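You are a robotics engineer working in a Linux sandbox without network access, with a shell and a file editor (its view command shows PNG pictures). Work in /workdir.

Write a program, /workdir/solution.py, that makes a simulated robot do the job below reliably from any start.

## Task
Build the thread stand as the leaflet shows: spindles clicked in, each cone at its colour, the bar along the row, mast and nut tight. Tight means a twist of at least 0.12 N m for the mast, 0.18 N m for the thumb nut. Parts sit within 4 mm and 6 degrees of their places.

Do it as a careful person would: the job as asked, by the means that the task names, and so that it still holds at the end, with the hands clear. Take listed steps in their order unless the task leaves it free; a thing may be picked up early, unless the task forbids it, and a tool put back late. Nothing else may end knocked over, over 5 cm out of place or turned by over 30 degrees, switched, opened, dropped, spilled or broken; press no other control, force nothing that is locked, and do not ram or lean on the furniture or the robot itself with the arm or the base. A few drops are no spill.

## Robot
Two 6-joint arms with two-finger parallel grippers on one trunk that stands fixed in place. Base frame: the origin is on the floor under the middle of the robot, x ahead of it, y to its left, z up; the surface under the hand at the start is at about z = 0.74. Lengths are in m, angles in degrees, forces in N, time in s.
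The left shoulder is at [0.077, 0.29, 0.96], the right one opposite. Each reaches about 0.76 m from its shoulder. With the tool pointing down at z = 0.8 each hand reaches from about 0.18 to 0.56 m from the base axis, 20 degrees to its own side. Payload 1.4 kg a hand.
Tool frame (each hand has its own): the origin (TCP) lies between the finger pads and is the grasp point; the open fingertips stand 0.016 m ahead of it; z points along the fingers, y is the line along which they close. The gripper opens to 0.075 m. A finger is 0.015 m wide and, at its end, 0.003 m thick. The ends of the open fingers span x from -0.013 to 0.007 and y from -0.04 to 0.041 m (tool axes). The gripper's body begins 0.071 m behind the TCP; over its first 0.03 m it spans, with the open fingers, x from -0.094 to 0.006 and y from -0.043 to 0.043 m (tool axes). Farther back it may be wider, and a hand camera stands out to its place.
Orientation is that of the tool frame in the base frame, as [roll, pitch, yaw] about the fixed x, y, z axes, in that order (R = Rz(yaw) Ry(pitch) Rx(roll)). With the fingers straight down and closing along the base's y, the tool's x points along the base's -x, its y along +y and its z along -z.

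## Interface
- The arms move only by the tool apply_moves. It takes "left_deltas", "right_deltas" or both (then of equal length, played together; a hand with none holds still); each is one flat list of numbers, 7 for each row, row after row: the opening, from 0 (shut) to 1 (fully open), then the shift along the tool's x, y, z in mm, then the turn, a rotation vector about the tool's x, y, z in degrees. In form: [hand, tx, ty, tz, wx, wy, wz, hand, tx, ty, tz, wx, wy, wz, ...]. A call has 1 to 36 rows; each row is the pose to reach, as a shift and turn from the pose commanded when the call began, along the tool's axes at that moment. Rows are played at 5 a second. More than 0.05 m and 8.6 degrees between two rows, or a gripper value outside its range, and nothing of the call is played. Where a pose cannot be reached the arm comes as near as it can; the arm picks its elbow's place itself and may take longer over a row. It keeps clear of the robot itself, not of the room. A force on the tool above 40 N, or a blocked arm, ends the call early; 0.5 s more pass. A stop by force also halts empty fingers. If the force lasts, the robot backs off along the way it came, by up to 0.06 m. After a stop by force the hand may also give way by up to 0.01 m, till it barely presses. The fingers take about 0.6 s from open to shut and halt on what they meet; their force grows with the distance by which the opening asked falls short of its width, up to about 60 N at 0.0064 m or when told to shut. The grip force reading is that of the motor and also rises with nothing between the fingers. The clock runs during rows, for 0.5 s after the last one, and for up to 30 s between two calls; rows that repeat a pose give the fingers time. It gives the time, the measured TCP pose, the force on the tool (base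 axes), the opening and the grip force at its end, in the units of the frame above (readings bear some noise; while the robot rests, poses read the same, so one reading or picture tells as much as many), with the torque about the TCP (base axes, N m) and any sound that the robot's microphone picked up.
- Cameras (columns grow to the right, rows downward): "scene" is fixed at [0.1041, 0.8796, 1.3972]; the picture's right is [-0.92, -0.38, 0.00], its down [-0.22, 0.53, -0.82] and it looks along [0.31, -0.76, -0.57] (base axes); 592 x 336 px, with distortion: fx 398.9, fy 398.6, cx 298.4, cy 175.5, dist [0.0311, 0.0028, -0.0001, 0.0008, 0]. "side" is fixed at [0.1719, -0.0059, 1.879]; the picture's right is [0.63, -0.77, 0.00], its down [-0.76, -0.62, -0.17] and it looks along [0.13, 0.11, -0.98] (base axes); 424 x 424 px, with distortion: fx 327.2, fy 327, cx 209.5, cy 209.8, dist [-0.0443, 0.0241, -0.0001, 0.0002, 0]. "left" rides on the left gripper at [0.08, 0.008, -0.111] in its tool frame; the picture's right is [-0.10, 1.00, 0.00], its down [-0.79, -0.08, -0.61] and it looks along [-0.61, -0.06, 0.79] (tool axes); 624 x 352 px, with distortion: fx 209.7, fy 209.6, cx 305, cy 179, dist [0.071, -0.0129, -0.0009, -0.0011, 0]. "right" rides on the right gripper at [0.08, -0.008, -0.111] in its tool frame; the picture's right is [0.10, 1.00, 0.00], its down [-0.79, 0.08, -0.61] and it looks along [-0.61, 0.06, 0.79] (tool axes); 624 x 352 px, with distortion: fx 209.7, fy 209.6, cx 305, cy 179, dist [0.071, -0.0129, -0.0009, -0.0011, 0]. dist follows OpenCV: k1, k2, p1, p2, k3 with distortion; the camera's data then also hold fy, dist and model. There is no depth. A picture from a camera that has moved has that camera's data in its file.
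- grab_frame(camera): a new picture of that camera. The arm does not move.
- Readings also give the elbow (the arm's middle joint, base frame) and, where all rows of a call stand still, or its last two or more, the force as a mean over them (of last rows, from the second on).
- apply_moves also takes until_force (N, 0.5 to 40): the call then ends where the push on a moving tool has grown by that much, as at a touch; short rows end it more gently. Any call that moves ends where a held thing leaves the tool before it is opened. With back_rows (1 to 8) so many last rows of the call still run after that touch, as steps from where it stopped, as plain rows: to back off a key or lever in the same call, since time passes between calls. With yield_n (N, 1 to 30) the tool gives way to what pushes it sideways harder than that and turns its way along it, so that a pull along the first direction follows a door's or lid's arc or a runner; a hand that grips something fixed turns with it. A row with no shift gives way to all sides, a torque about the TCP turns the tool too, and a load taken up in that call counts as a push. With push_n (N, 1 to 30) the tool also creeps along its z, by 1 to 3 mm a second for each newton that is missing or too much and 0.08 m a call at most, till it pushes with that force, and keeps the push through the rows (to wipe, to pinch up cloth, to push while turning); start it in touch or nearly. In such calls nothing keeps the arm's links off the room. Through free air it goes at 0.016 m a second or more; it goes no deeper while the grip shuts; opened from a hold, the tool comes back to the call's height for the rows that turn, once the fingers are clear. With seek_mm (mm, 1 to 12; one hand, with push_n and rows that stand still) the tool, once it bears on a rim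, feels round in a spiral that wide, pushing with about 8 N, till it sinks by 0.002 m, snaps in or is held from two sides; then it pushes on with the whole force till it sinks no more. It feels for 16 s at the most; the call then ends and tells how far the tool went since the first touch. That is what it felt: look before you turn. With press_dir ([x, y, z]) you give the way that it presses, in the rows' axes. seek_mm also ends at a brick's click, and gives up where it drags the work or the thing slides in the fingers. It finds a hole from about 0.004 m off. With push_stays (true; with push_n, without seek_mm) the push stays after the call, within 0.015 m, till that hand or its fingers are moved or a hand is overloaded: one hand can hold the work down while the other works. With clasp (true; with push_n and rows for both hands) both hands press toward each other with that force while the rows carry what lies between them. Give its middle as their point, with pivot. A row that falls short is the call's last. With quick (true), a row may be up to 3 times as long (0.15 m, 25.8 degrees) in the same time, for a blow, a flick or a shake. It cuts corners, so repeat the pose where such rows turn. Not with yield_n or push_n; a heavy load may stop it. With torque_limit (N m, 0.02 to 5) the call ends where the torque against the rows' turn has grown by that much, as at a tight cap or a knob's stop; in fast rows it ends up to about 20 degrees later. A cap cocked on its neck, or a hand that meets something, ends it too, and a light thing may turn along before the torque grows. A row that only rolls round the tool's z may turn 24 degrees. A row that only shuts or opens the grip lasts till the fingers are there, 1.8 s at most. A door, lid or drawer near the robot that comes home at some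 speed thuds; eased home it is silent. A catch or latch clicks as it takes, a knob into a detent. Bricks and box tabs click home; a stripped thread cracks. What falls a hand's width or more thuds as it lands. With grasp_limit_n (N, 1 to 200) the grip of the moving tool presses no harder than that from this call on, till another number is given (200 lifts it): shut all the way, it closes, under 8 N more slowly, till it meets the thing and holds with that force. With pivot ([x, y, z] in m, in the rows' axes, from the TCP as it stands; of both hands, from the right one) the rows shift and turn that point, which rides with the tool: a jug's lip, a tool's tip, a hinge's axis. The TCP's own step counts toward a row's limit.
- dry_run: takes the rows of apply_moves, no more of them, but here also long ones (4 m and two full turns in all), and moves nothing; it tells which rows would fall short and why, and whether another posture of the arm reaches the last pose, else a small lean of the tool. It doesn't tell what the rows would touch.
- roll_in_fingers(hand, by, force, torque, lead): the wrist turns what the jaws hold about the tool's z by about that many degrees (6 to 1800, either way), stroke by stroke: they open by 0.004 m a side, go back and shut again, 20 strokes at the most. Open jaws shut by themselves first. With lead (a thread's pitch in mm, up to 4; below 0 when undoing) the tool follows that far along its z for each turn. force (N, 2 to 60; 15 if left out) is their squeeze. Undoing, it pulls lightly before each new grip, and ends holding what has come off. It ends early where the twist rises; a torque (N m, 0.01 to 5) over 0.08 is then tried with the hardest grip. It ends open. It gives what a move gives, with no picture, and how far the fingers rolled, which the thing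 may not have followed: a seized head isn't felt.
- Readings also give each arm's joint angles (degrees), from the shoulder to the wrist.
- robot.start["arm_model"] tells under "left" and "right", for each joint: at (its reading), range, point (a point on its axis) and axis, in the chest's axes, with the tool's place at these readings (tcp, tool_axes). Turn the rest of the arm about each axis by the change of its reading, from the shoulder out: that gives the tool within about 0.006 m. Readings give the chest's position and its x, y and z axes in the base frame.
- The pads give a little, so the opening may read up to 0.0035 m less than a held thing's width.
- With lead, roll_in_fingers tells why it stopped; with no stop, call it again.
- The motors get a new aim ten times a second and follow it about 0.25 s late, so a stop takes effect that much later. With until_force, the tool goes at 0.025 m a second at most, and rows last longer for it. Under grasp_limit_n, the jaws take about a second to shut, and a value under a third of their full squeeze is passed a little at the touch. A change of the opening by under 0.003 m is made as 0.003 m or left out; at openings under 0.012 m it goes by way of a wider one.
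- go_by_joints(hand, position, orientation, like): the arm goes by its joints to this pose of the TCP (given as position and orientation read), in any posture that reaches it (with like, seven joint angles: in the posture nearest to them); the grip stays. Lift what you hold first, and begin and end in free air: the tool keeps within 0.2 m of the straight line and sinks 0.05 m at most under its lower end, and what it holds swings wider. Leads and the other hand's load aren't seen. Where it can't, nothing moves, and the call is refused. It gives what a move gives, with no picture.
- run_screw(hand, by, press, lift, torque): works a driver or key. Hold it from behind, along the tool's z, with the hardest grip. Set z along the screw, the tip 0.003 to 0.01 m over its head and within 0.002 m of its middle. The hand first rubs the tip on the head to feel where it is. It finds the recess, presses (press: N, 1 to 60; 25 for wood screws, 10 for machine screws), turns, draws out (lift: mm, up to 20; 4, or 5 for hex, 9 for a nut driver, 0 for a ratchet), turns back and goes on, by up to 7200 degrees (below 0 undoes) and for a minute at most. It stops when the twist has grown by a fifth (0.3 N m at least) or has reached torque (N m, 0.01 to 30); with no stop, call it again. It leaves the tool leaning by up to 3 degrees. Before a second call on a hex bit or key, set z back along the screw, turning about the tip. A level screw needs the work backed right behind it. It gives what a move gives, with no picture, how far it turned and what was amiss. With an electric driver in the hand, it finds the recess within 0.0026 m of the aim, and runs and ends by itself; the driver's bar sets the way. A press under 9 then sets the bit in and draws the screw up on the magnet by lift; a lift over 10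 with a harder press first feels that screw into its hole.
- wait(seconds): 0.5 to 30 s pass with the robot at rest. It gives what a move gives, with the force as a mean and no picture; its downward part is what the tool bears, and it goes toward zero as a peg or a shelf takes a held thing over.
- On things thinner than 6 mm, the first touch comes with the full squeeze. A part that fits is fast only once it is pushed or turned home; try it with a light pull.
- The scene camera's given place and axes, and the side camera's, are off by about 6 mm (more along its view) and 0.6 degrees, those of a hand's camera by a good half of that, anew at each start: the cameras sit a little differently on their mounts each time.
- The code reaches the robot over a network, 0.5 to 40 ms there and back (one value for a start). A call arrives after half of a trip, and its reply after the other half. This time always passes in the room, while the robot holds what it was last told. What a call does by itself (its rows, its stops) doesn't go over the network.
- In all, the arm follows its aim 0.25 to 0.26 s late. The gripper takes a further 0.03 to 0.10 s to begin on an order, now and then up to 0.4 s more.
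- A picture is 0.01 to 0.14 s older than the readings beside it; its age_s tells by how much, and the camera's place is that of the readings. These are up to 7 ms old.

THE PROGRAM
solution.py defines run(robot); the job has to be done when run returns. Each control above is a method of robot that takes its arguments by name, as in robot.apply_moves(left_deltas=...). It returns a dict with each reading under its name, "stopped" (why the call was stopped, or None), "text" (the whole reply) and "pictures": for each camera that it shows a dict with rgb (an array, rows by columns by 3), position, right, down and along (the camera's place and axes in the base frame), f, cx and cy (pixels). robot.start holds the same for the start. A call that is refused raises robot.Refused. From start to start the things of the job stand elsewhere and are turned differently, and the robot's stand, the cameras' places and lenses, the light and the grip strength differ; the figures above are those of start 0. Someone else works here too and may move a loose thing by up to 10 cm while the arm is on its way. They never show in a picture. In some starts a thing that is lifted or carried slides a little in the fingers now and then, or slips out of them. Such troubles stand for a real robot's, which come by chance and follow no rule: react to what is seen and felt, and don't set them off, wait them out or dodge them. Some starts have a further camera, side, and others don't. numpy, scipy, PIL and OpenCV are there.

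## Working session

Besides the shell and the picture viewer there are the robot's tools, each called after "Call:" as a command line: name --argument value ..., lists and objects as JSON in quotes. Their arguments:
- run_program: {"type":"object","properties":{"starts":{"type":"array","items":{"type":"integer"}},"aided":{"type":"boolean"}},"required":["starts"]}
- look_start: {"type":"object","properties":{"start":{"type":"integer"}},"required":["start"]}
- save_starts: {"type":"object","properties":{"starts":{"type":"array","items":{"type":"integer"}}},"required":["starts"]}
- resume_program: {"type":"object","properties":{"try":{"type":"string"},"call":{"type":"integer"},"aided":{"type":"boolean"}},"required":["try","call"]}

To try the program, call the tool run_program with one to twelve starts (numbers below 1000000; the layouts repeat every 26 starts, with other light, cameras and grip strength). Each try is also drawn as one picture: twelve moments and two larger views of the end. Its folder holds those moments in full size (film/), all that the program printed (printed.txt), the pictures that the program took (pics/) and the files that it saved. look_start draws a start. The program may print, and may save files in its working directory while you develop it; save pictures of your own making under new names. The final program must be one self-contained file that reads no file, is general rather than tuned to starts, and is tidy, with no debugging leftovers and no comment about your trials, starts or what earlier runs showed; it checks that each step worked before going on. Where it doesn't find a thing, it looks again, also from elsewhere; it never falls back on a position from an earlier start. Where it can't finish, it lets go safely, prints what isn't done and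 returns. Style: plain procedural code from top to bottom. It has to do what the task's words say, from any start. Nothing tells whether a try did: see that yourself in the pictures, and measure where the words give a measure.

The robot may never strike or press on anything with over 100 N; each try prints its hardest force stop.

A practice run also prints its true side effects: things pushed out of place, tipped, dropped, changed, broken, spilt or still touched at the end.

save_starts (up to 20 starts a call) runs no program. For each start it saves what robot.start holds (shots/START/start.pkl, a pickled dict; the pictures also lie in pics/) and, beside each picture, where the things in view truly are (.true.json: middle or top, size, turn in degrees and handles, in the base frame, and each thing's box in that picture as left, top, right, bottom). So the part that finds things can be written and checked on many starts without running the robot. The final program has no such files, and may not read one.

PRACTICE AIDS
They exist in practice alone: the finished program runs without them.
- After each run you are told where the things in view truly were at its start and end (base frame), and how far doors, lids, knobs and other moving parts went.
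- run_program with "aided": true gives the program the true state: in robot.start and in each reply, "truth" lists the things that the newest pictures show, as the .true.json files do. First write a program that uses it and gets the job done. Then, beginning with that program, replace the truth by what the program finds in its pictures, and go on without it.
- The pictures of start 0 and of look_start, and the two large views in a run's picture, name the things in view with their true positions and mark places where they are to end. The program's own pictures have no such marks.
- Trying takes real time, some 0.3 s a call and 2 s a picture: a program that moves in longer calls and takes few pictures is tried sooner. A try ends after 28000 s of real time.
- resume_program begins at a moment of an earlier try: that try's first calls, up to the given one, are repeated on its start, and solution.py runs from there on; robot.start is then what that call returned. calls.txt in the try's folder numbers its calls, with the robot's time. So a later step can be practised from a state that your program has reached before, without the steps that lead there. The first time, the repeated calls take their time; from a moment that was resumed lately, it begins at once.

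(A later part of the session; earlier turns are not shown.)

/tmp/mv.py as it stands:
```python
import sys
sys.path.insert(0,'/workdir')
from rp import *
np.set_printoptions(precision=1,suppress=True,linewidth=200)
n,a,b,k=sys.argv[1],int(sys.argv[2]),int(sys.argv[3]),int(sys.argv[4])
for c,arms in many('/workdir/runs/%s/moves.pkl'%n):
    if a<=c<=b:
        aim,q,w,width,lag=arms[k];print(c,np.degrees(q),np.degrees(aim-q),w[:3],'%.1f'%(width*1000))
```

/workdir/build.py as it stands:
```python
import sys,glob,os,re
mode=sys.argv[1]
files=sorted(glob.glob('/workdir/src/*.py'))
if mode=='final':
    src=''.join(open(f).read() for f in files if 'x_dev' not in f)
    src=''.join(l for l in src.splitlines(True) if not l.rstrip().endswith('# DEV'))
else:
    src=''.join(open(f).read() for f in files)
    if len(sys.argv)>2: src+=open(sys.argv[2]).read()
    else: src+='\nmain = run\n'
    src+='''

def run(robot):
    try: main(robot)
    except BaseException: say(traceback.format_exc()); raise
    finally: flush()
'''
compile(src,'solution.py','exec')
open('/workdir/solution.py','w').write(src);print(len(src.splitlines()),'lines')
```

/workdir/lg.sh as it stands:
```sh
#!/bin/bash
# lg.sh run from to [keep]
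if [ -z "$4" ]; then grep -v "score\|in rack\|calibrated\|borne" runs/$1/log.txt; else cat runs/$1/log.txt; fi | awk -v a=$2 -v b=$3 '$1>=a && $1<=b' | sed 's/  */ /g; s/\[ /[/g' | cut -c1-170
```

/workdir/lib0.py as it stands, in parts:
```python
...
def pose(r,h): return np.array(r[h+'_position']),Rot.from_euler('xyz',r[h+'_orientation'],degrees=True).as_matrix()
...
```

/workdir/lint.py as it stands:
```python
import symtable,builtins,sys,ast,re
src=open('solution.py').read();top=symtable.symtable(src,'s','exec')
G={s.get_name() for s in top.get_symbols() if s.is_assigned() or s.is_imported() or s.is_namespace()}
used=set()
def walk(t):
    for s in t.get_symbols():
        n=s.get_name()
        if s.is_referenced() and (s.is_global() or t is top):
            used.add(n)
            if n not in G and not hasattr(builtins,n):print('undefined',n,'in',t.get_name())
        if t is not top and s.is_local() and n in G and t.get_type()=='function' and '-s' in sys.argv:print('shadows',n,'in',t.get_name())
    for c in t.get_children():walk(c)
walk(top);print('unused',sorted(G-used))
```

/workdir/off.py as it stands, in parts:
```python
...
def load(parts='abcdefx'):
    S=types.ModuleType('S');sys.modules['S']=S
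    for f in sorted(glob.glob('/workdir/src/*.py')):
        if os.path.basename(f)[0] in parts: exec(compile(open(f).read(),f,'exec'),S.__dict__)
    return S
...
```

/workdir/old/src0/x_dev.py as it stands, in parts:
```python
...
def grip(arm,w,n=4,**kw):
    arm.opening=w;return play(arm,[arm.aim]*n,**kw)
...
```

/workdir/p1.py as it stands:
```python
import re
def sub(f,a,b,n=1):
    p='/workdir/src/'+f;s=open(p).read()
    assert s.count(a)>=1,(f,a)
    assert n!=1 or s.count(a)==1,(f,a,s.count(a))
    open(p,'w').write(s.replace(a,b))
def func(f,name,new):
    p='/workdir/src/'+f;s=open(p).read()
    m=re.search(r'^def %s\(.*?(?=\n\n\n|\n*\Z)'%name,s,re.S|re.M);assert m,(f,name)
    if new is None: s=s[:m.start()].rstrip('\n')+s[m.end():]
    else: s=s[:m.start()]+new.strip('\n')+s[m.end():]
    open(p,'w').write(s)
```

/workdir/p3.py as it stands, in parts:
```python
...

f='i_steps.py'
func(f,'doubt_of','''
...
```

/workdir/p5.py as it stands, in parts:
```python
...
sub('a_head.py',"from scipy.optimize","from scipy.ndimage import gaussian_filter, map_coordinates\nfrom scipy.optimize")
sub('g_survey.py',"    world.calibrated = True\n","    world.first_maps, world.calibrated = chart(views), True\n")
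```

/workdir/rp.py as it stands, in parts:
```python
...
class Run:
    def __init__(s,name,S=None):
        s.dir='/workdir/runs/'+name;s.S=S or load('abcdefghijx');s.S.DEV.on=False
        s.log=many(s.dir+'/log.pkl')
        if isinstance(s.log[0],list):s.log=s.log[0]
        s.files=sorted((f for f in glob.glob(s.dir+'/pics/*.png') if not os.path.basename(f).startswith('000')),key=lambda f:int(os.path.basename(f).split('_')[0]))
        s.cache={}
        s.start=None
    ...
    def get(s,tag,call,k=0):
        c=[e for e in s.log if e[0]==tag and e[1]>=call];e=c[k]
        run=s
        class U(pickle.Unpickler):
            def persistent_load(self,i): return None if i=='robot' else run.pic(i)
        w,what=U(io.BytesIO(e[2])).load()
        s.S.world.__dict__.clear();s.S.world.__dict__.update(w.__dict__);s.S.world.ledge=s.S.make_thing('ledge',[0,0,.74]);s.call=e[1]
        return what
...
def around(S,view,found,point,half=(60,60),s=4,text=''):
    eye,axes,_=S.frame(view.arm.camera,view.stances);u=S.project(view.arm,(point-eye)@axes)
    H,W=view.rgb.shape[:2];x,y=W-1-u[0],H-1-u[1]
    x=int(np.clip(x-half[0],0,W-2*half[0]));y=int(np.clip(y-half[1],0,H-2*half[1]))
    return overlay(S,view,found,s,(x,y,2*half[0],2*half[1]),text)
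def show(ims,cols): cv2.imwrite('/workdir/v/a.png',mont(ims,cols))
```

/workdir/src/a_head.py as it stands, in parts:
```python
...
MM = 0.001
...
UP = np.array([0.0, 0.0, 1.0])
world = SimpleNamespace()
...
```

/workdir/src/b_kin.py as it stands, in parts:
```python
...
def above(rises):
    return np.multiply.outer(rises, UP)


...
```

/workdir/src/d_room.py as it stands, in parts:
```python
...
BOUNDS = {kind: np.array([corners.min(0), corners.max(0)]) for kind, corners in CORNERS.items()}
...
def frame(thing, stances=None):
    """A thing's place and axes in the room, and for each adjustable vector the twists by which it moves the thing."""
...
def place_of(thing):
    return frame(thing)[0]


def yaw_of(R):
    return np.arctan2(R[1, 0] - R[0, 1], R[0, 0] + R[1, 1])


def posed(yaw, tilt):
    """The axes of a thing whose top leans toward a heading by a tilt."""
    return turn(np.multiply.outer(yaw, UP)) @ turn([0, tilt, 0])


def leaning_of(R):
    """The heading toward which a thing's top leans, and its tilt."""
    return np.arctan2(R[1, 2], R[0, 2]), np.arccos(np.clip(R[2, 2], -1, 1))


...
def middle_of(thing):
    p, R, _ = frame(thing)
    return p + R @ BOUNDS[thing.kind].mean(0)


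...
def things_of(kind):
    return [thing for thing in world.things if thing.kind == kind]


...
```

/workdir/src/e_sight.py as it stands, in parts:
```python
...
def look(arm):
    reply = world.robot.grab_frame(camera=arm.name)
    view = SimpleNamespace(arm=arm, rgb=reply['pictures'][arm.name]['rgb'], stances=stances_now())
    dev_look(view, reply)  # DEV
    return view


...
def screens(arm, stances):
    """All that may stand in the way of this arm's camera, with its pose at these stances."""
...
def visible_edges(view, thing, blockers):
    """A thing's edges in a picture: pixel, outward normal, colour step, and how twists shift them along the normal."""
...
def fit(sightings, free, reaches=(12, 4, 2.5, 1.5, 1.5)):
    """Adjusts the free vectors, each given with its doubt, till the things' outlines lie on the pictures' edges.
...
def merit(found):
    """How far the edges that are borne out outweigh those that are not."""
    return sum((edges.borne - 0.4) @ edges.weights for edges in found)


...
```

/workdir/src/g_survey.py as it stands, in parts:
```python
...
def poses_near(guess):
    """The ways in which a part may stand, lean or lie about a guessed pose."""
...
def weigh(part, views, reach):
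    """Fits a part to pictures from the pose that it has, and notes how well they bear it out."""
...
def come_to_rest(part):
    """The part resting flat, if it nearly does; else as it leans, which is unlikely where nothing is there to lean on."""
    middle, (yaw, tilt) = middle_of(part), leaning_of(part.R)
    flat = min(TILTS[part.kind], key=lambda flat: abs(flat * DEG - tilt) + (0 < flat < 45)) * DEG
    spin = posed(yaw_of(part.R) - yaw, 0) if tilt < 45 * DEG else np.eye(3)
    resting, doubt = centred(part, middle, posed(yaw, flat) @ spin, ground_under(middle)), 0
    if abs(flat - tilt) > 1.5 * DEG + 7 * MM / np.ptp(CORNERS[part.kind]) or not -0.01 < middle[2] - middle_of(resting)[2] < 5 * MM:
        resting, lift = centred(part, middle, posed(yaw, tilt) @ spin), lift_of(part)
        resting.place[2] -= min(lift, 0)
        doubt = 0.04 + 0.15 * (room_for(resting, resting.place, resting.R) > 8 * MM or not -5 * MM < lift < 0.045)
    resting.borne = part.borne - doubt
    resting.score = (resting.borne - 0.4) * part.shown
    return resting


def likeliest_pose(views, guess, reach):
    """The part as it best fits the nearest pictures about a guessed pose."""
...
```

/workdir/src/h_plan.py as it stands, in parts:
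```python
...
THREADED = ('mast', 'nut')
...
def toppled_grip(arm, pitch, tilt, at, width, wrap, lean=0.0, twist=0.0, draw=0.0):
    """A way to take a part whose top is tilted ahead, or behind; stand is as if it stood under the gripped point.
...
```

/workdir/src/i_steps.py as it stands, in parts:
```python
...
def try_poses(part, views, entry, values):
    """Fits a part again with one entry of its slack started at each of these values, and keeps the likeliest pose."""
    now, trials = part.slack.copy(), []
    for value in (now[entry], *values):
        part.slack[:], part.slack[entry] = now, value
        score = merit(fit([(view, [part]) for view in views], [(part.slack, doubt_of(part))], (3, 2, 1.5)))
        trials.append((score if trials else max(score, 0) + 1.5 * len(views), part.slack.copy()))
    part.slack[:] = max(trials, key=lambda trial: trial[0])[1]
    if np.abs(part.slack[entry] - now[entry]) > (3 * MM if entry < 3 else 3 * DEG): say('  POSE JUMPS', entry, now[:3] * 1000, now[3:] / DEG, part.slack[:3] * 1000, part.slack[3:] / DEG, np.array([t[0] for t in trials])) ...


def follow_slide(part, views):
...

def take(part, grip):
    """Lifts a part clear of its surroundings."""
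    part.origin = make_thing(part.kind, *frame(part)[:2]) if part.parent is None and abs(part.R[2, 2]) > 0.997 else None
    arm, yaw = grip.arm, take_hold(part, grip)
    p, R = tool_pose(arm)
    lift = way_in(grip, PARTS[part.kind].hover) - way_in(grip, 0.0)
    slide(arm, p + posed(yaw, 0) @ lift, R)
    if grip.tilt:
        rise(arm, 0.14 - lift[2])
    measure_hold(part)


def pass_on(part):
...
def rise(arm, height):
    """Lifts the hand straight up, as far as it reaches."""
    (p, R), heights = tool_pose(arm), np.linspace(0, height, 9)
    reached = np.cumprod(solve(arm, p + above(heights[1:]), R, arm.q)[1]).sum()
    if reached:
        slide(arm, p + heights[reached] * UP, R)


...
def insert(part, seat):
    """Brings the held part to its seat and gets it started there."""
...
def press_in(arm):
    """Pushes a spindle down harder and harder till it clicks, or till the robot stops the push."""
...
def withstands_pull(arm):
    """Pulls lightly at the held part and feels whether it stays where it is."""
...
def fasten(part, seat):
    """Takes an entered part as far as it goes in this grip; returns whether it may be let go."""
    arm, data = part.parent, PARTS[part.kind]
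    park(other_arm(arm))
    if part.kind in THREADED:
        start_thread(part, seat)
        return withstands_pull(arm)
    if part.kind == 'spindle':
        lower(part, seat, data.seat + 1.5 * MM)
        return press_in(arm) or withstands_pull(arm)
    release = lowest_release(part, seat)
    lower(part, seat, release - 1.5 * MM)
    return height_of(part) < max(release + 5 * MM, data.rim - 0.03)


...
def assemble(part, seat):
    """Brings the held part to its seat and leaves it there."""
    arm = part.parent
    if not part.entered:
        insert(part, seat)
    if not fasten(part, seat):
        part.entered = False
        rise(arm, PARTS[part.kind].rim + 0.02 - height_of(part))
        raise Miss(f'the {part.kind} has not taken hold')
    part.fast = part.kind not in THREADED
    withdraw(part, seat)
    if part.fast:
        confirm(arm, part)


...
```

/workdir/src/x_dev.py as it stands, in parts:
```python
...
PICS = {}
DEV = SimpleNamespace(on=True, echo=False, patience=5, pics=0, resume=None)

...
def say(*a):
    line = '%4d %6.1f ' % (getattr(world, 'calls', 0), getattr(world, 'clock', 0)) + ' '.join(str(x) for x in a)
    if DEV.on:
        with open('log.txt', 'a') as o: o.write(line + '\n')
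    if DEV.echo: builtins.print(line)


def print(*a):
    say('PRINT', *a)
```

```bash
cd /workdir; cat > w26.py <<'EOF'
import sys,glob
from rp import *
S=load('abcdefghijx');S.DEV.on=False
ims=[]
cases=[]
for f in sorted(glob.glob('runs/05[0-9]*/log.txt')):
    want=False
    for l in open(f):
        w=l.split()
        if len(w)>7 and w[2]=='TAKE': want=w[3]=='spindle' and w[7]!='0'
        if len(w)>2 and w[2]=='held' and want: cases.append((f.split('/')[1],int(w[0]))); want=False
for run,c in cases:
    R=Run(run,S)
    try: sightings,free,reaches=R.get('fit',c,1)
    except Exception as e: print(run,c,e); continue
    if R.call!=c: sightings,free,reaches=R.get('fit',c)
    v,(part,)=sightings[-1]
    found=S.fit(sightings,free,reaches); m0=S.merit(found)
    im=around(S,v,[],S.middle_of(part),(70,70),1.5,'%s %d'%(run[2:].replace('start',''),c))
    def best(flip):
        p0,R0,pv=part.place.copy(),part.R.copy(),part.pivot.copy()
        sc=[]
        for dz in (0,-5,5,-10,10):
            part.place,part.R,part.pivot=p0.copy(),R0.copy(),pv.copy(); part.slack[:]=0
            if flip:
                part.place=p0+R0[:,2]*0.099; part.R=R0@S.posed(0,np.pi); part.pivot=np.array([0,0,0.099])-pv
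            part.slack[2]=dz/1000
            sc.append(S.merit(S.fit([(v,[part])],[(part.slack,S.HELD*[1,1,3,1,2,1])],(6,3,2,1.5))))
        part.place,part.R,part.pivot=p0,R0,pv
        return max(sc)
    a,b=best(0),best(1)
    print(run,c,'tilt %d at %d pitch %d'%(part.grip.tilt/S.DEG,part.grip.at*1000,part.grip.pitch/S.DEG),'%.1f  %.1f flipped %.1f'%(m0,a,b))
    ims.append(im)
show(ims,6)
EOF
export OMP_NUM_THREADS=1 OPENBLAS_NUM_THREADS=1; python3 w26.py
```

```text
Traceback (most recent call last):
  File "/workdir/w26.py", line 32, in <module>
    print(run,c,'tilt %d at %d pitch %d'%(part.grip.tilt/S.DEG,part.grip.at*1000,part.grip.pitch/S.DEG),'%.1f  %.1f flipped %.1f'%(m0,a,b))
                                          ^^^^^^^^^
AttributeError: 'types.SimpleNamespace' object has no attribute 'grip'
```

View /workdir/v/a.png

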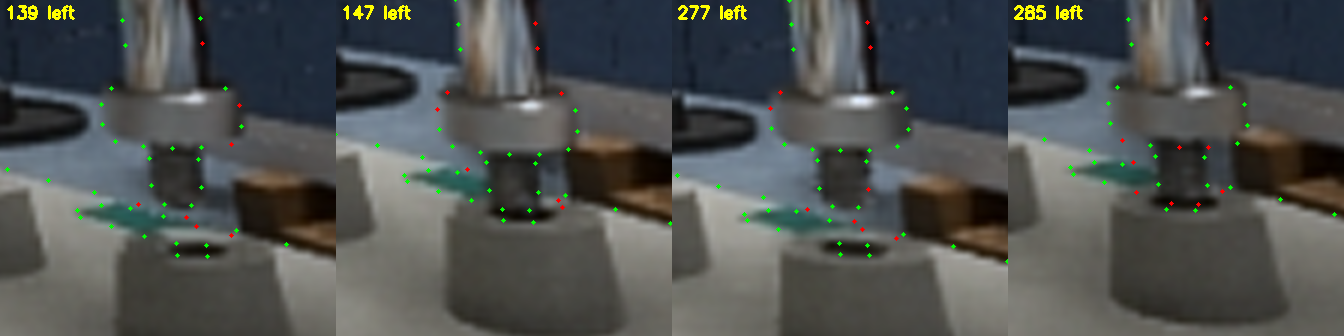

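```bash
cd /workdir; sed -i 's/^    v,(part,)=sightings\[-1\]/    v,part=sightings[-1][0],sightings[-1][1][-1]\n    if not hasattr(part,"grip") or not S.is_held(part): print("skip",run,c); continue/' w26.py; export OMP_NUM_THREADS=1 OPENBLAS_NUM_THREADS=1; python3 w26.py && echo done
```

```text
skip 050_start0 323
skip 050_start0 356
skip 050_start0 438
skip 050_start12 399
skip 050_start12 432
skip 050_start12 463
skip 050_start2 422
skip 050_start2 443
skip 050_start5 426
skip 050_start5 456
skip 050_start5 477
skip 050_start8 506
skip 050_start8 525
052_start13 360 tilt -92 at 32 pitch 10 7.2  7.4 flipped 5.6
052_start15 393 tilt -92 at 32 pitch 10 8.5  8.7 flipped 7.7
052_start16 334 tilt -92 at 44 pitch 10 5.1  4.8 flipped 3.5
052_start17 714 tilt -92 at 44 pitch 20 5.5  6.2 flipped 4.2
052_start19 351 tilt -92 at 32 pitch 10 5.9  6.2 flipped 3.3
052_start23 395 tilt -92 at 58 pitch 0 5.4  4.3 flipped 5.3
053_start104 389 tilt -92 at 58 pitch 20 5.1  5.1 flipped 2.7
053_start105 562 tilt -92 at 58 pitch 10 3.8  4.1 flipped 2.4
053_start106 502 tilt 92 at 58 pitch -29 9.0  9.0 flipped 6.5
053_start107 405 tilt -92 at 44 pitch 0 2.9  4.8 flipped 2.9
053_start108 388 tilt -92 at 44 pitch 29 3.0  3.1 flipped 7.3
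053_start109 840 tilt -92 at 44 pitch 0 6.6  7.0 flipped 5.5
053_start111 488 tilt 92 at 44 pitch 29 5.8  6.1 flipped 2.6
053_start112 407 tilt -92 at 44 pitch 20 3.0  4.1 flipped 4.1
053_start113 762 tilt -92 at 32 pitch 10 0.9  3.3 flipped -0.9
053_start114 430 tilt -92 at 44 pitch 0 5.4  5.7 flipped 5.8
053_start115 363 tilt 92 at 32 pitch 40 5.6  6.5 flipped 2.2
done
```

View /workdir/v/a.png

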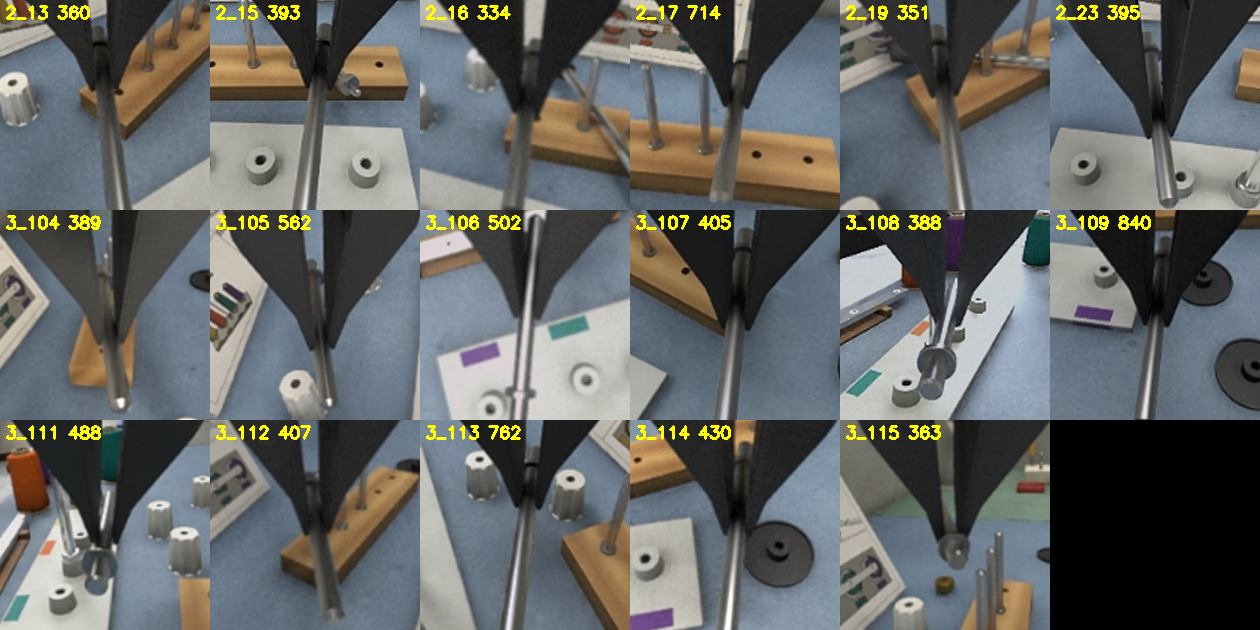

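```bash
cd /workdir; ./lg.sh 053_start106 520 560 1 | grep -v "way \|steered\|dip\|stuck\|borne" | cut -c1-190; python3 /tmp/mv.py 053_start106 523 529 1; python3 /tmp/mv.py 053_start106 551 558 1; ./lg.sh 053_start110 335 480 1 | grep -v "way \|steered\|dip\|stuck\|score\|in rack" | cut -c1-170 | head -40
```

```text
 520 1451.9 DIPPED spindle [-0.3 0. ] [0.33 -0.53 9.1 ] [-0.6 0.1 -1.1]
 524 1468.0 lowered to 18.5 [-0.02 0.54 1.17] [0. 0.1 -0.2]
 525 1469.6 press 14 [0.7 1.5 8.5 0.05 -0.08 0. ] []
 526 1471.4 !! stops so far: 1 | stopped in row 4 (right hand): the arm was blocked; the commanded pose is now the measured one
 529 1476.7 pull [-0.22 -0.15 9.21] [0.1 -0.2 0.9]
 530 1478.8 PRINT setback: the spindle has not taken hold
 530 1478.8 ASSEMBLE spindle 0.14 yaw 63 cost 0.8
 533 1495.5 watcher [-170.75 170.75 64.7 ] merit 5.5 89
 547 1510.0 DIPPED spindle [-1.6 0. ] [-0.44 -1.62 8.73] [0.4 -0.4 -0.9]
 551 1526.3 lowered to 18.5 [0.78 1.04 0.98] [-0.8 -0.4 -1.9]
 552 1527.9 press 14 [0.3 -0.5 8.6 0.06 -0.05 -0.02] []
 553 1529.2 press 21 [-0.2 -0.2 13.9 0.12 -0.07 -0.04] []
 554 1530.6 press 27 [-2.2 -3.5 20.3 0.05 -0.03 -0.04] []
 555 1532.4 !! stops so far: 2 | stopped in row 4 (right hand): the arm was blocked; the commanded pose is now the measured one
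 558 1537.7 pull [-0.46 -0.18 8.79] [0.9 0.6 -0.3]
 559 1539.9 PRINT setback: the spindle has not taken hold
 559 1539.9 FAILED spindle
523 [ 32.6  23.  145.5 -48.9  90.1   2.5] [-0.1 -0.2 -0.2 -0.1  0.   0. ] [-0.2  0.7 -1.2] 7.0
524 [ 32.7  23.7 146.4 -51.3  90.2   2.3] [-0.2 -0.8 -1.1  2.3 -0.1  0.2] [ 0.   0.1 -0.2] 7.0
525 [ 32.7  24.2 146.5 -51.1  90.1   2.1] [-0.1 -0.5 -0.2 -1.1  0.2  0.1] [0.7 1.5 8.5] 7.0
526 [ 32.8  24.7 147.1 -53.4  90.1   2.2] [-0.1  2.7  1.9 10.4  0.2 -0.1] [-3.1 -2.9  3.6] 7.0
527 [ 32.8  24.7 147.1 -53.5  90.1   2.3] [ 0.   0.   0.   0.1  0.  -0. ] [-1.9 -1.6  2.9] 7.0
528 [ 32.7  23.7 146.3 -51.   90.2   2.3] [ 0.   1.   0.8 -2.4 -0.1 -0.1] [-1.  -0.5 -0.5] 7.0
529 [ 32.7  21.1 146.  -47.9  90.1   2.2] [-0.   2.3  0.  -3.6  0.2  0. ] [ 0.1 -0.2  0.9] 7.0
551 [ 21.8  23.7 135.2 -28.2  56.7 -23. ] [-1.5  0.4  1.4 -4.4 -2.9  0.7] [-0.8 -0.4 -1.9] 7.0
552 [ 21.8  24.4 135.6 -28.6  57.2 -23. ] [-0.2 -0.9 -0.6  0.1 -0.6  0. ] [ 0.3 -0.5  8.6] 7.0
553 [ 21.8  24.6 136.2 -29.3  57.3 -23.2] [0.  2.8 1.6 7.1 1.6 0.1] [-0.2 -0.2 13.9] 7.0
554 [ 21.4  25.3 136.7 -29.9  56.4 -23.2] [ 0.4  4.   2.5 10.9  3.6  0.1] [-2.2 -3.5 20.3] 7.0
555 [ 21.4  24.7 136.5 -31.1  56.  -23. ] [ 0.4  6.3  3.9 14.8  4.9 -0.1] [-1.3 -2.   4.6] 7.0
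556 [ 21.4  24.6 136.5 -31.2  55.9 -23. ] [ 0.1  0.1  0.   0.1  0.1 -0. ] [-2.8 -2.   4.4] 7.0
557 [ 21.8  23.9 135.5 -28.6  56.6 -23. ] [-0.3  0.8  1.  -2.5 -0.6 -0. ] [-0.9 -0.6 -1.4] 7.0
558 [ 21.7  22.  135.2 -26.5  56.6 -23. ] [ 0.   1.4 -0.3 -2.1  0.  -0. ] [ 0.9  0.6 -0.3] 7.0
 335 910.1 PRINT setback: dev drop
 377 1017.6 pose spindle [520. -93. 762.] 0.75 -> [522. -91. 762.] [8. 68.] borne 0.52 12(8,68) 8(-171,113) 4(-171,113) -1(-172,115) -4(10,66)
 377 1017.6 pose spindle [519. -93. 766.] 0.74 -> [519. -92. 762.] [-171. 112.] borne 0.52 14(-171,112) 10(9,69) 9(-171,113) 3(-171,112) -2(-172,114)
 377 1017.6 pose spindle [597. -229. 754.] 0.53 -> [594. -236. 753.] [84. 95.] borne 0.70 6(84,95) 5(-93,89) 4(83,96) 3(87,91) 3(86,92)
 377 1017.6 pose spindle [527. -148. 765.] 0.50 -> [524. -129. 768.] [-89. 94.] borne 0.50 11(-89,94) 8(86,92) 7(-90,92) 6(89,89) 4(87,91)
 388 1060.2 pose spindle [519. -92. 762.] 13.52 -> [535. -91. 767.] [-170. 119.] borne 0.36 -4(-170,119) -7(-170,115) -10(-170,116) -10(-169,118) -13(-170,115)
 400 1089.2 pose spindle [522. -91. 762.] 11.97 -> [550. -94. 764.] [-168. 115.] borne 0.36 -3(-168,115) -5(-168,112) -6(-169,113) -7(-167,121) -7(-168,118)
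 404 1106.6 pose spindle [524. -129. 768.] 10.58 -> [521. -129. 772.] [-85. 95.] borne 0.55 21(-85,95) 21(-87,94) 20(-85,95) 19(-86,95) 18(-92,90)
 404 1106.6 plan rescue spindle 7 of 195 ['5.8', '6.2', '55.3']
 404 1106.6 TAKE spindle None right tilt 95 at 76 pitch -35 lean 0 draw -0 yaw -85
 406 1117.9 borne spindle 0.24
 406 1117.9 PRINT setback: the spindle is not where it was
 450 1231.9 pose spindle [521. -94. 762.] 0.77 -> [540. -88. 763.] [10. 71.] borne 0.39 -1(10,71) -6(9,64) -8(-169,116) -8(10,70) -12(-170,118)
 450 1231.9 pose spindle [522. -92. 764.] 0.76 -> [520. -92. 762.] [-171. 112.] borne 0.42 2(-171,112) -5(10,70) -7(10,67) -7(-170,117) -11(-170,113)
 450 1231.9 pose spindle [596. -221. 754.] 0.49 -> [594. -237. 755.] [86. 92.] borne 0.61 7(86,92) 5(-92,90) 4(87,91) 4(86,92) 4(-92,90)
 450 1231.9 pose spindle [520. -94. 770.] 0.70 -> [523. -92. 761.] [-171. 111.] borne 0.47 8(-171,111) 4(-170,110) -0(-171,108) -3(11,75) -3(-170,109)
 461 1276.0 pose spindle [523. -92. 761.] 7.67 -> [549. -89. 768.] [-168. 120.] borne 0.28 -11(-168,120) -11(-170,115) -11(-169,117) -12(-169,123) -14(-170,115)
 471 1305.1 pose spindle [594. -237. 755.] 6.80 -> [586. -232. 757.] [-94. 87.] borne 0.47 2(-94,87) 1(-94,85) 1(-97,85) -0(-96,86) -0(-94,87)
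 471 1305.1 plan rescue spindle 1 of 2999 ['inf']
 471 1305.1 PRINT setback: no spindle can be taken
 471 1305.1 FAILED spindle
```

```bash
cd /workdir; cat /tmp/see.py; export OMP_NUM_THREADS=1 OPENBLAS_NUM_THREADS=1; cat > /tmp/ex.py <<'EOF'
import sys
sys.path.insert(0,'/workdir')
from rp import *
S=load('abcdefghijx');S.DEV.on=False;S.DEV.echo=True
ims=[]
for a in sys.argv[1:]:
    run,c=a.split(',')
    R=Run(run,S)
    views,part=R.get('examine',int(c))
    for t in S.world.things:
        if t.kind in('rack','spindle'): print(t.kind,S.place_of(t)*1000,S.yaw_of(S.frame(t)[1])/S.DEG)
    g=S.likeliest_pose(views,part,12)
    for v in views[-4:]:
        found=[S.visible_edges(v,t,S.screens(v.arm,v.stances)) for t in [g]+S.things_of('rack')]
        ims.append(around(S,v,found,S.middle_of(part),(80,80),2,'%s'%R.call))
show(ims,4)
EOF
python3 /tmp/ex.py 053_start110,388 053_start110,404 | cut -c1-200
```

```text
import sys
sys.path.insert(0,'/workdir')
from fall import *
def crop(v,pt,half=(110,75),s=2,text=''):
    eye,axes,_=S.frame(v.arm.camera,v.stances);u=S.project(v.arm,(pt-eye)@axes)
    H,W=v.rgb.shape[:2];x,y=W-1-u[0],H-1-u[1]
    x=int(np.clip(x-half[0],0,W-2*half[0]));y=int(np.clip(y-half[1],0,H-2*half[1]))
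    im=cv2.resize(v.rgb[::-1,::-1,::-1][y:y+2*half[1],x:x+2*half[0]],None,fx=s,fy=s,interpolation=cv2.INTER_CUBIC).copy()
    cv2.putText(im,text,(4,14),0,0.5,(0,0,255),1);return im
if __name__=='__main__':
  ims=[]
  for a in sys.argv[2:]:
    n,c,x,y=a.split(',');R=Run(n if '_' in n else '052_start'+n,S);views,_=R.get('missing',int(c));pt=np.array([float(x),float(y),750])/1000
    vs=good_views(views,pt)
    for v in vs[:int(sys.argv[1])]: ims.append(crop(v,pt,text=a))
  show(ims,3)
rack [ 560.85 -167.89  740.  ] -92.13057588886608
spindle [ 560.85 -167.89  750.  ] -92.13057588886608
spindle [ 562.52 -122.92  750.  ] -92.13057588886608
spindle [564.2  -77.95 750.  ] -92.13057588886608
 388 1060.2    pose spindle [519. -92. 762.] 13.52 -> [535. -91. 767.] [-170.  119.] borne 0.36 -4(-170,119) -7(-170,115) -10(-170,116) -10(-169,118) -13(-170,115)
rack [ 560.85 -167.89  740.  ] -92.13057588886608
spindle [ 560.85 -167.89  750.  ] -92.13057588886608
spindle [ 562.52 -122.92  750.  ] -92.13057588886608
spindle [564.2  -77.95 750.  ] -92.13057588886608
 404 1106.6    pose spindle [ 524. -129.  768.] 10.58 -> [ 521. -129.  772.] [-85.  95.] borne 0.55 21(-85,95) 21(-87,94) 20(-85,95) 19(-86,95) 18(-92,90)
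```

View /workdir/v/a.png

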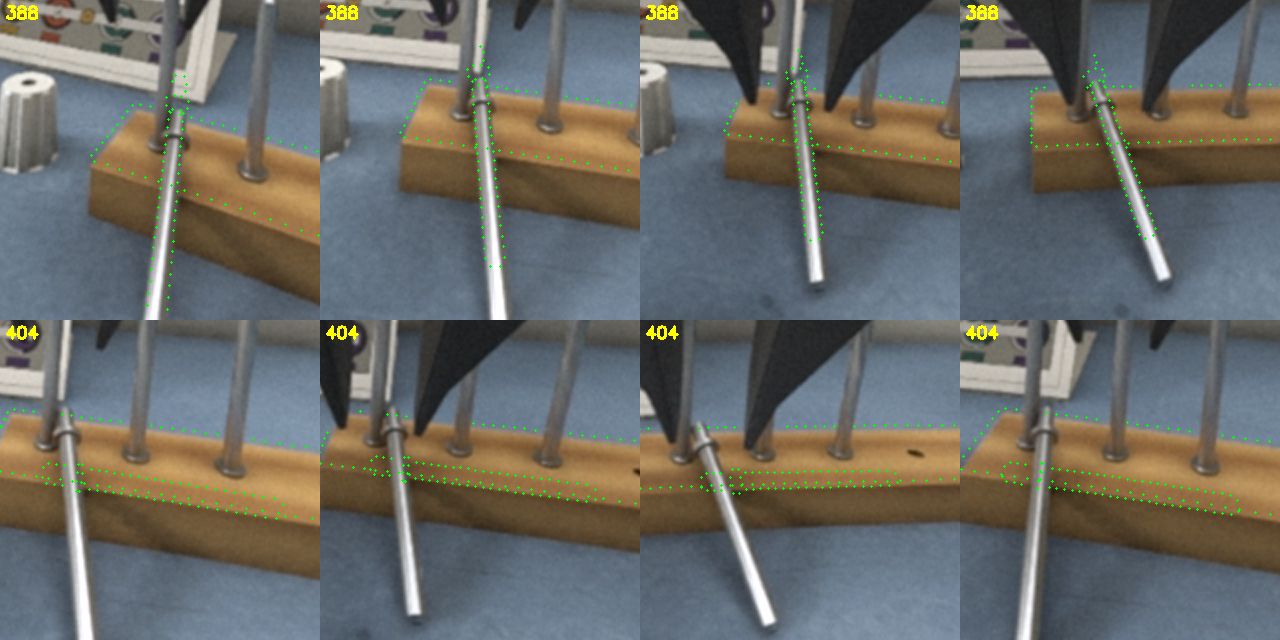

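```bash
cd /workdir; export OMP_NUM_THREADS=1 OPENBLAS_NUM_THREADS=1; cat > /tmp/ex2.py <<'EOF'
import sys
sys.path.insert(0,'/workdir')
from rp import *
S=load('abcdefghijx');S.DEV.on=False;S.DEV.echo=True
run,c=sys.argv[1].split(',')
R=Run(run,S)
views,guess=R.get('examine',int(c))
views = [view for view in views if len(S.visible_edges(view, guess, S.screens(view.arm, view.stances)).pixels) > 8]
views = sorted(views, key=lambda view: np.linalg.norm(S.frame(view.arm.camera, view.stances)[0] - S.middle_of(guess)))[:5]
for reach in (12,6):
  for p in S.poses_near(guess):
    m0=S.middle_of(p)*1000
    S.weigh(p,views,reach)
    print(reach,m0.round(),(S.middle_of(p)*1000).round(),(np.array(S.leaning_of(p.R))/S.DEG).round(),'%.1f %.2f'%(p.score,p.borne),p.bias)
p=S.poses_near(guess)[0]
plays=[v.stances[v.arm.name].play for v in views]
found=S.fit([(v,[p]) for v in views],[(p.slack,S.TUMBLED)]+[(pl,2*S.PLAY+0.1*S.DEG) for pl in plays],(6,4,3,2))
show([around(S,v,found,S.middle_of(p),(45,80),3,'%s'%R.call) for v in views],5)
EOF
python3 /tmp/ex2.py 053_start110,388 | cut -c1-200
```

```text
12 [519. -92. 762.] [525. -92. 754.] [-170.  116.] 9.0 0.47 [0.]
12 [519. -92. 762.] [526. -92. 755.] [10. 65.] 4.5 0.44 [0.]
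12 [526. -91. 765.] [532. -91. 753.] [-170.  115.] 13.1 0.52 [0.]
12 [526. -91. 765.] [530. -91. 754.] [10. 65.] 3.5 0.43 [0.]
12 [513. -93. 759.] [518. -93. 757.] [-171.  112.] 5.8 0.45 [0.]
12 [513. -93. 759.] [523. -93. 750.] [10. 65.] 1.7 0.41 [0.]
12 [533. -89. 768.] [540. -90. 757.] [-170.  114.] 4.5 0.45 [0.]
12 [533. -89. 768.] [538. -90. 756.] [10. 66.] 1.3 0.41 [0.]
12 [506. -94. 756.] [521. -93. 752.] [-170.  113.] 2.8 0.42 [0.]
12 [506. -94. 756.] [511. -94. 749.] [10. 64.] -8.4 0.33 [0.]
6 [519. -92. 762.] [526. -92. 755.] [-170.  117.] 12.3 0.50 [0.]
6 [519. -92. 762.] [527. -92. 756.] [10. 66.] -2.4 0.38 [0.]
6 [526. -91. 765.] [534. -91. 757.] [-170.  115.] 5.7 0.45 [0.]
6 [526. -91. 765.] [534. -91. 756.] [10. 67.] -3.4 0.37 [0.]
6 [513. -93. 759.] [520. -93. 754.] [-170.  115.] 3.1 0.42 [0.]
6 [513. -93. 759.] [519. -93. 752.] [10. 63.] -2.5 0.38 [0.]
6 [533. -89. 768.] [540. -89. 762.] [-169.  117.] 5.5 0.45 [0.]
6 [533. -89. 768.] [541. -89. 761.] [10. 65.] 2.5 0.42 [0.]
6 [506. -94. 756.] [526. -92. 750.] [-170.  114.] 6.0 0.46 [0.]
6 [506. -94. 756.] [515. -94. 748.] [10. 62.] 2.4 0.42 [0.]
```

View /workdir/v/a.png

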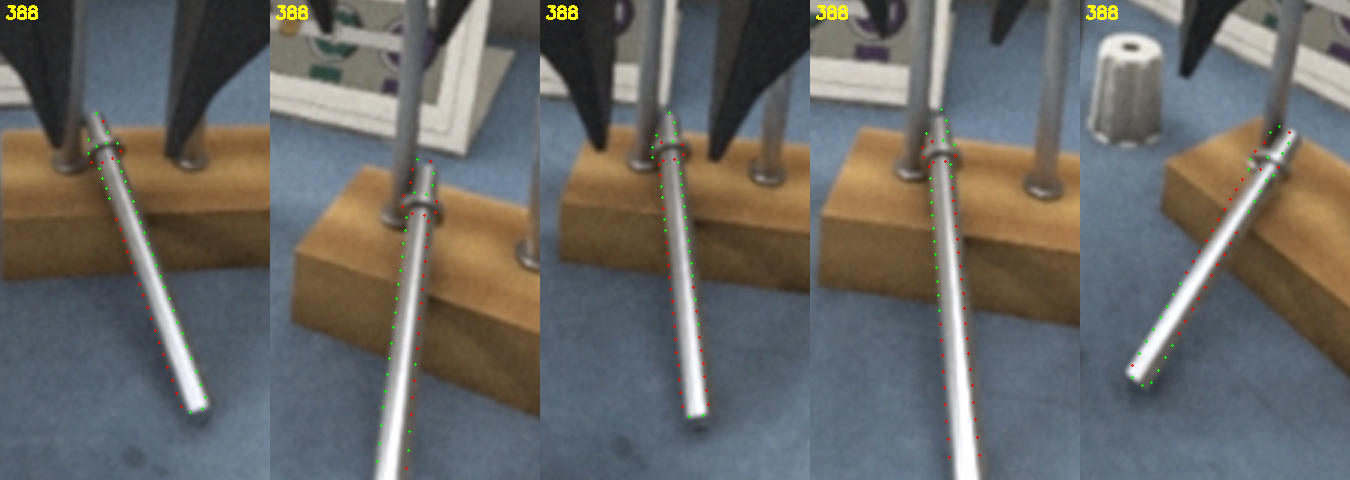

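```bash
cd /workdir; cat > /tmp/e.py <<'EOF'
from p1 import *
sub('g_survey.py', "not -5 * MM < lift < 0.045", "not -0.012 < lift < 0.045")
sub('i_steps.py', '''keeps the likeliest pose."""''', '''keeps the likeliest pose and returns its score."""''')
sub('i_steps.py', '''"""Fits a part again with one entry of its slack started at each of these values, and keeps''', '''"""Fits a part again with one entry of its slack started at each of these values; keeps''')
sub('i_steps.py', """    part.slack[:] = max(trials, key=lambda trial: trial[0])[1]
""", """    score, part.slack[:] = max(trials, key=lambda trial: trial[0])
""")
sub('i_steps.py', """np.array([t[0] for t in trials]))  # DEV
""", """np.array([t[0] for t in trials]))  # DEV
    return score
""")
sub('i_steps.py', """def take(part, grip):
""", '''def swap_ends(part):
    length, grip = BOUNDS[part.kind][1, 2], part.grip
    part.place, part.R = part.place + length * part.R[:, 2], part.R @ posed(0, np.pi)
    part.pivot, part.slack[:] = length * UP - part.pivot, 0
    part.grip = toppled_grip(grip.arm, grip.pitch, -grip.tilt, length - grip.at, grip.width, 0.0)


def check_ends(part):
    """Takes a spindle that was picked up lying to be the other way round if that fits the picture clearly better."""
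    views, scores = [look(part.parent)], []
    for _ in range(2):
        scores.append(try_poses(part, views, 2, np.arange(-10, 11, 5) * MM))
        swap_ends(part)
    say('  ends', scores)  # DEV
    if scores[1] > scores[0] + 2.5:
        swap_ends(part)


def take(part, grip):
''')
sub('i_steps.py', """        rise(arm, 0.14 - lift[2])
""", """        rise(arm, 0.14 - lift[2])
    if grip.tilt and part.kind == 'spindle':
        check_ends(part)
""")
sub('i_steps.py', """        return press_in(arm) or withstands_pull(arm)
""", """        return part.grip.tilt or press_in(arm) or withstands_pull(arm)
""")
sub('i_steps.py', """    part.fast = part.kind not in THREADED
""", """    part.fast = part.kind not in THREADED and not (part.kind == 'spindle' and part.grip.tilt)
""")
sub('i_steps.py', '''"""Brings the held part to its seat and leaves it there."""''', '''"""Brings the held part to its seat and leaves it there; a spindle is pressed home only in a grip from above."""''')
EOF
PYTHONPATH=. python3 /tmp/e.py; cat > w27.py <<'EOF'
import sys,glob
from rp import *
S=load('abcdefghijx');S.DEV.on=False
cases=[]
for f in sorted(glob.glob('runs/05[2-3]*/log.txt')):
    want=False
    for l in open(f):
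        w=l.split()
        if len(w)>7 and w[2]=='TAKE': want=w[3]=='spindle' and w[7]!='0'
        if len(w)>2 and w[2]=='held' and want: cases.append((f.split('/')[1],int(w[0]))); want=False
S.say=lambda *a: print(a) if 'ends' in a[0] else 0
for run,c in cases:
    R=Run(run,S)
    sightings,free,reaches=R.get('fit',c)
    v,part=sightings[-1][0],sightings[-1][1][-1]
    S.look=lambda arm:v
    print(run,end=' '); S.check_ends(part)
EOF
export OMP_NUM_THREADS=1 OPENBLAS_NUM_THREADS=1; python3 w27.py | sed 's/np.float64//g' | cut -c1-90
```

```text
052_start13 ('  ends', [(8.577529416743651), (4.3975821918993905)])
052_start15 ('  ends', [(8.519314153799048), (6.878212226636773)])
052_start16 ('  ends', [(6.8371805103167285), (4.001032659962144)])
052_start17 ('  ends', [(7.0283816954012845), (5.567477508214478)])
052_start19 ('  ends', [(4.224966710831365), 1.5])
052_start23 ('  ends', [(4.325910931174089), (5.163257652425893)])
053_start104 ('  ends', [(5.986163788475096), (4.019980478417529)])
053_start105 ('  ends', [(3.730620200811612), (2.4208944454752177)])
053_start106 ('  ends', [(10.78582868613348), (4.601129288367202)])
053_start107 ('  ends', [(4.701475849731664), 1.5])
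053_start108 ('  ends', [(2.883656154190443), (5.663040865457411)])
053_start109 ('  ends', [(4.123076923076923), (1.7542322963090684)])
053_start111 ('  ends', [(3.631997477857266), (3.045279009960209)])
053_start112 ('  ends', [(3.7045908397551446), (2.969717240685899)])
053_start113 ('  ends', [(2.8660991261477315), 1.5])
053_start114 ('  ends', [(6.674249530956848), (4.272073107542559)])
053_start115 ('  ends', [(7.061778595129628), (1.7711813774548075)])
```

```bash
cd /workdir; sed -i 's/scores\[1\] > scores\[0\] + 2.5/scores[1] > scores[0] + 1.8/' src/i_steps.py; sed -i 's/patience=5/patience=9/' src/x_dev.py; python3 build.py final; python3 lint.py; python3 build.py dev; tail -12 solution.py; rm -rf old/src_054; cp -r src old/src_054
```

```text
2548 lines
unused ['finger', 'run']
2659 lines


def print(*a):
    say('PRINT', *a)

main = run


def run(robot):
    try: main(robot)
    except BaseException: say(traceback.format_exc()); raise
    finally: flush()
```

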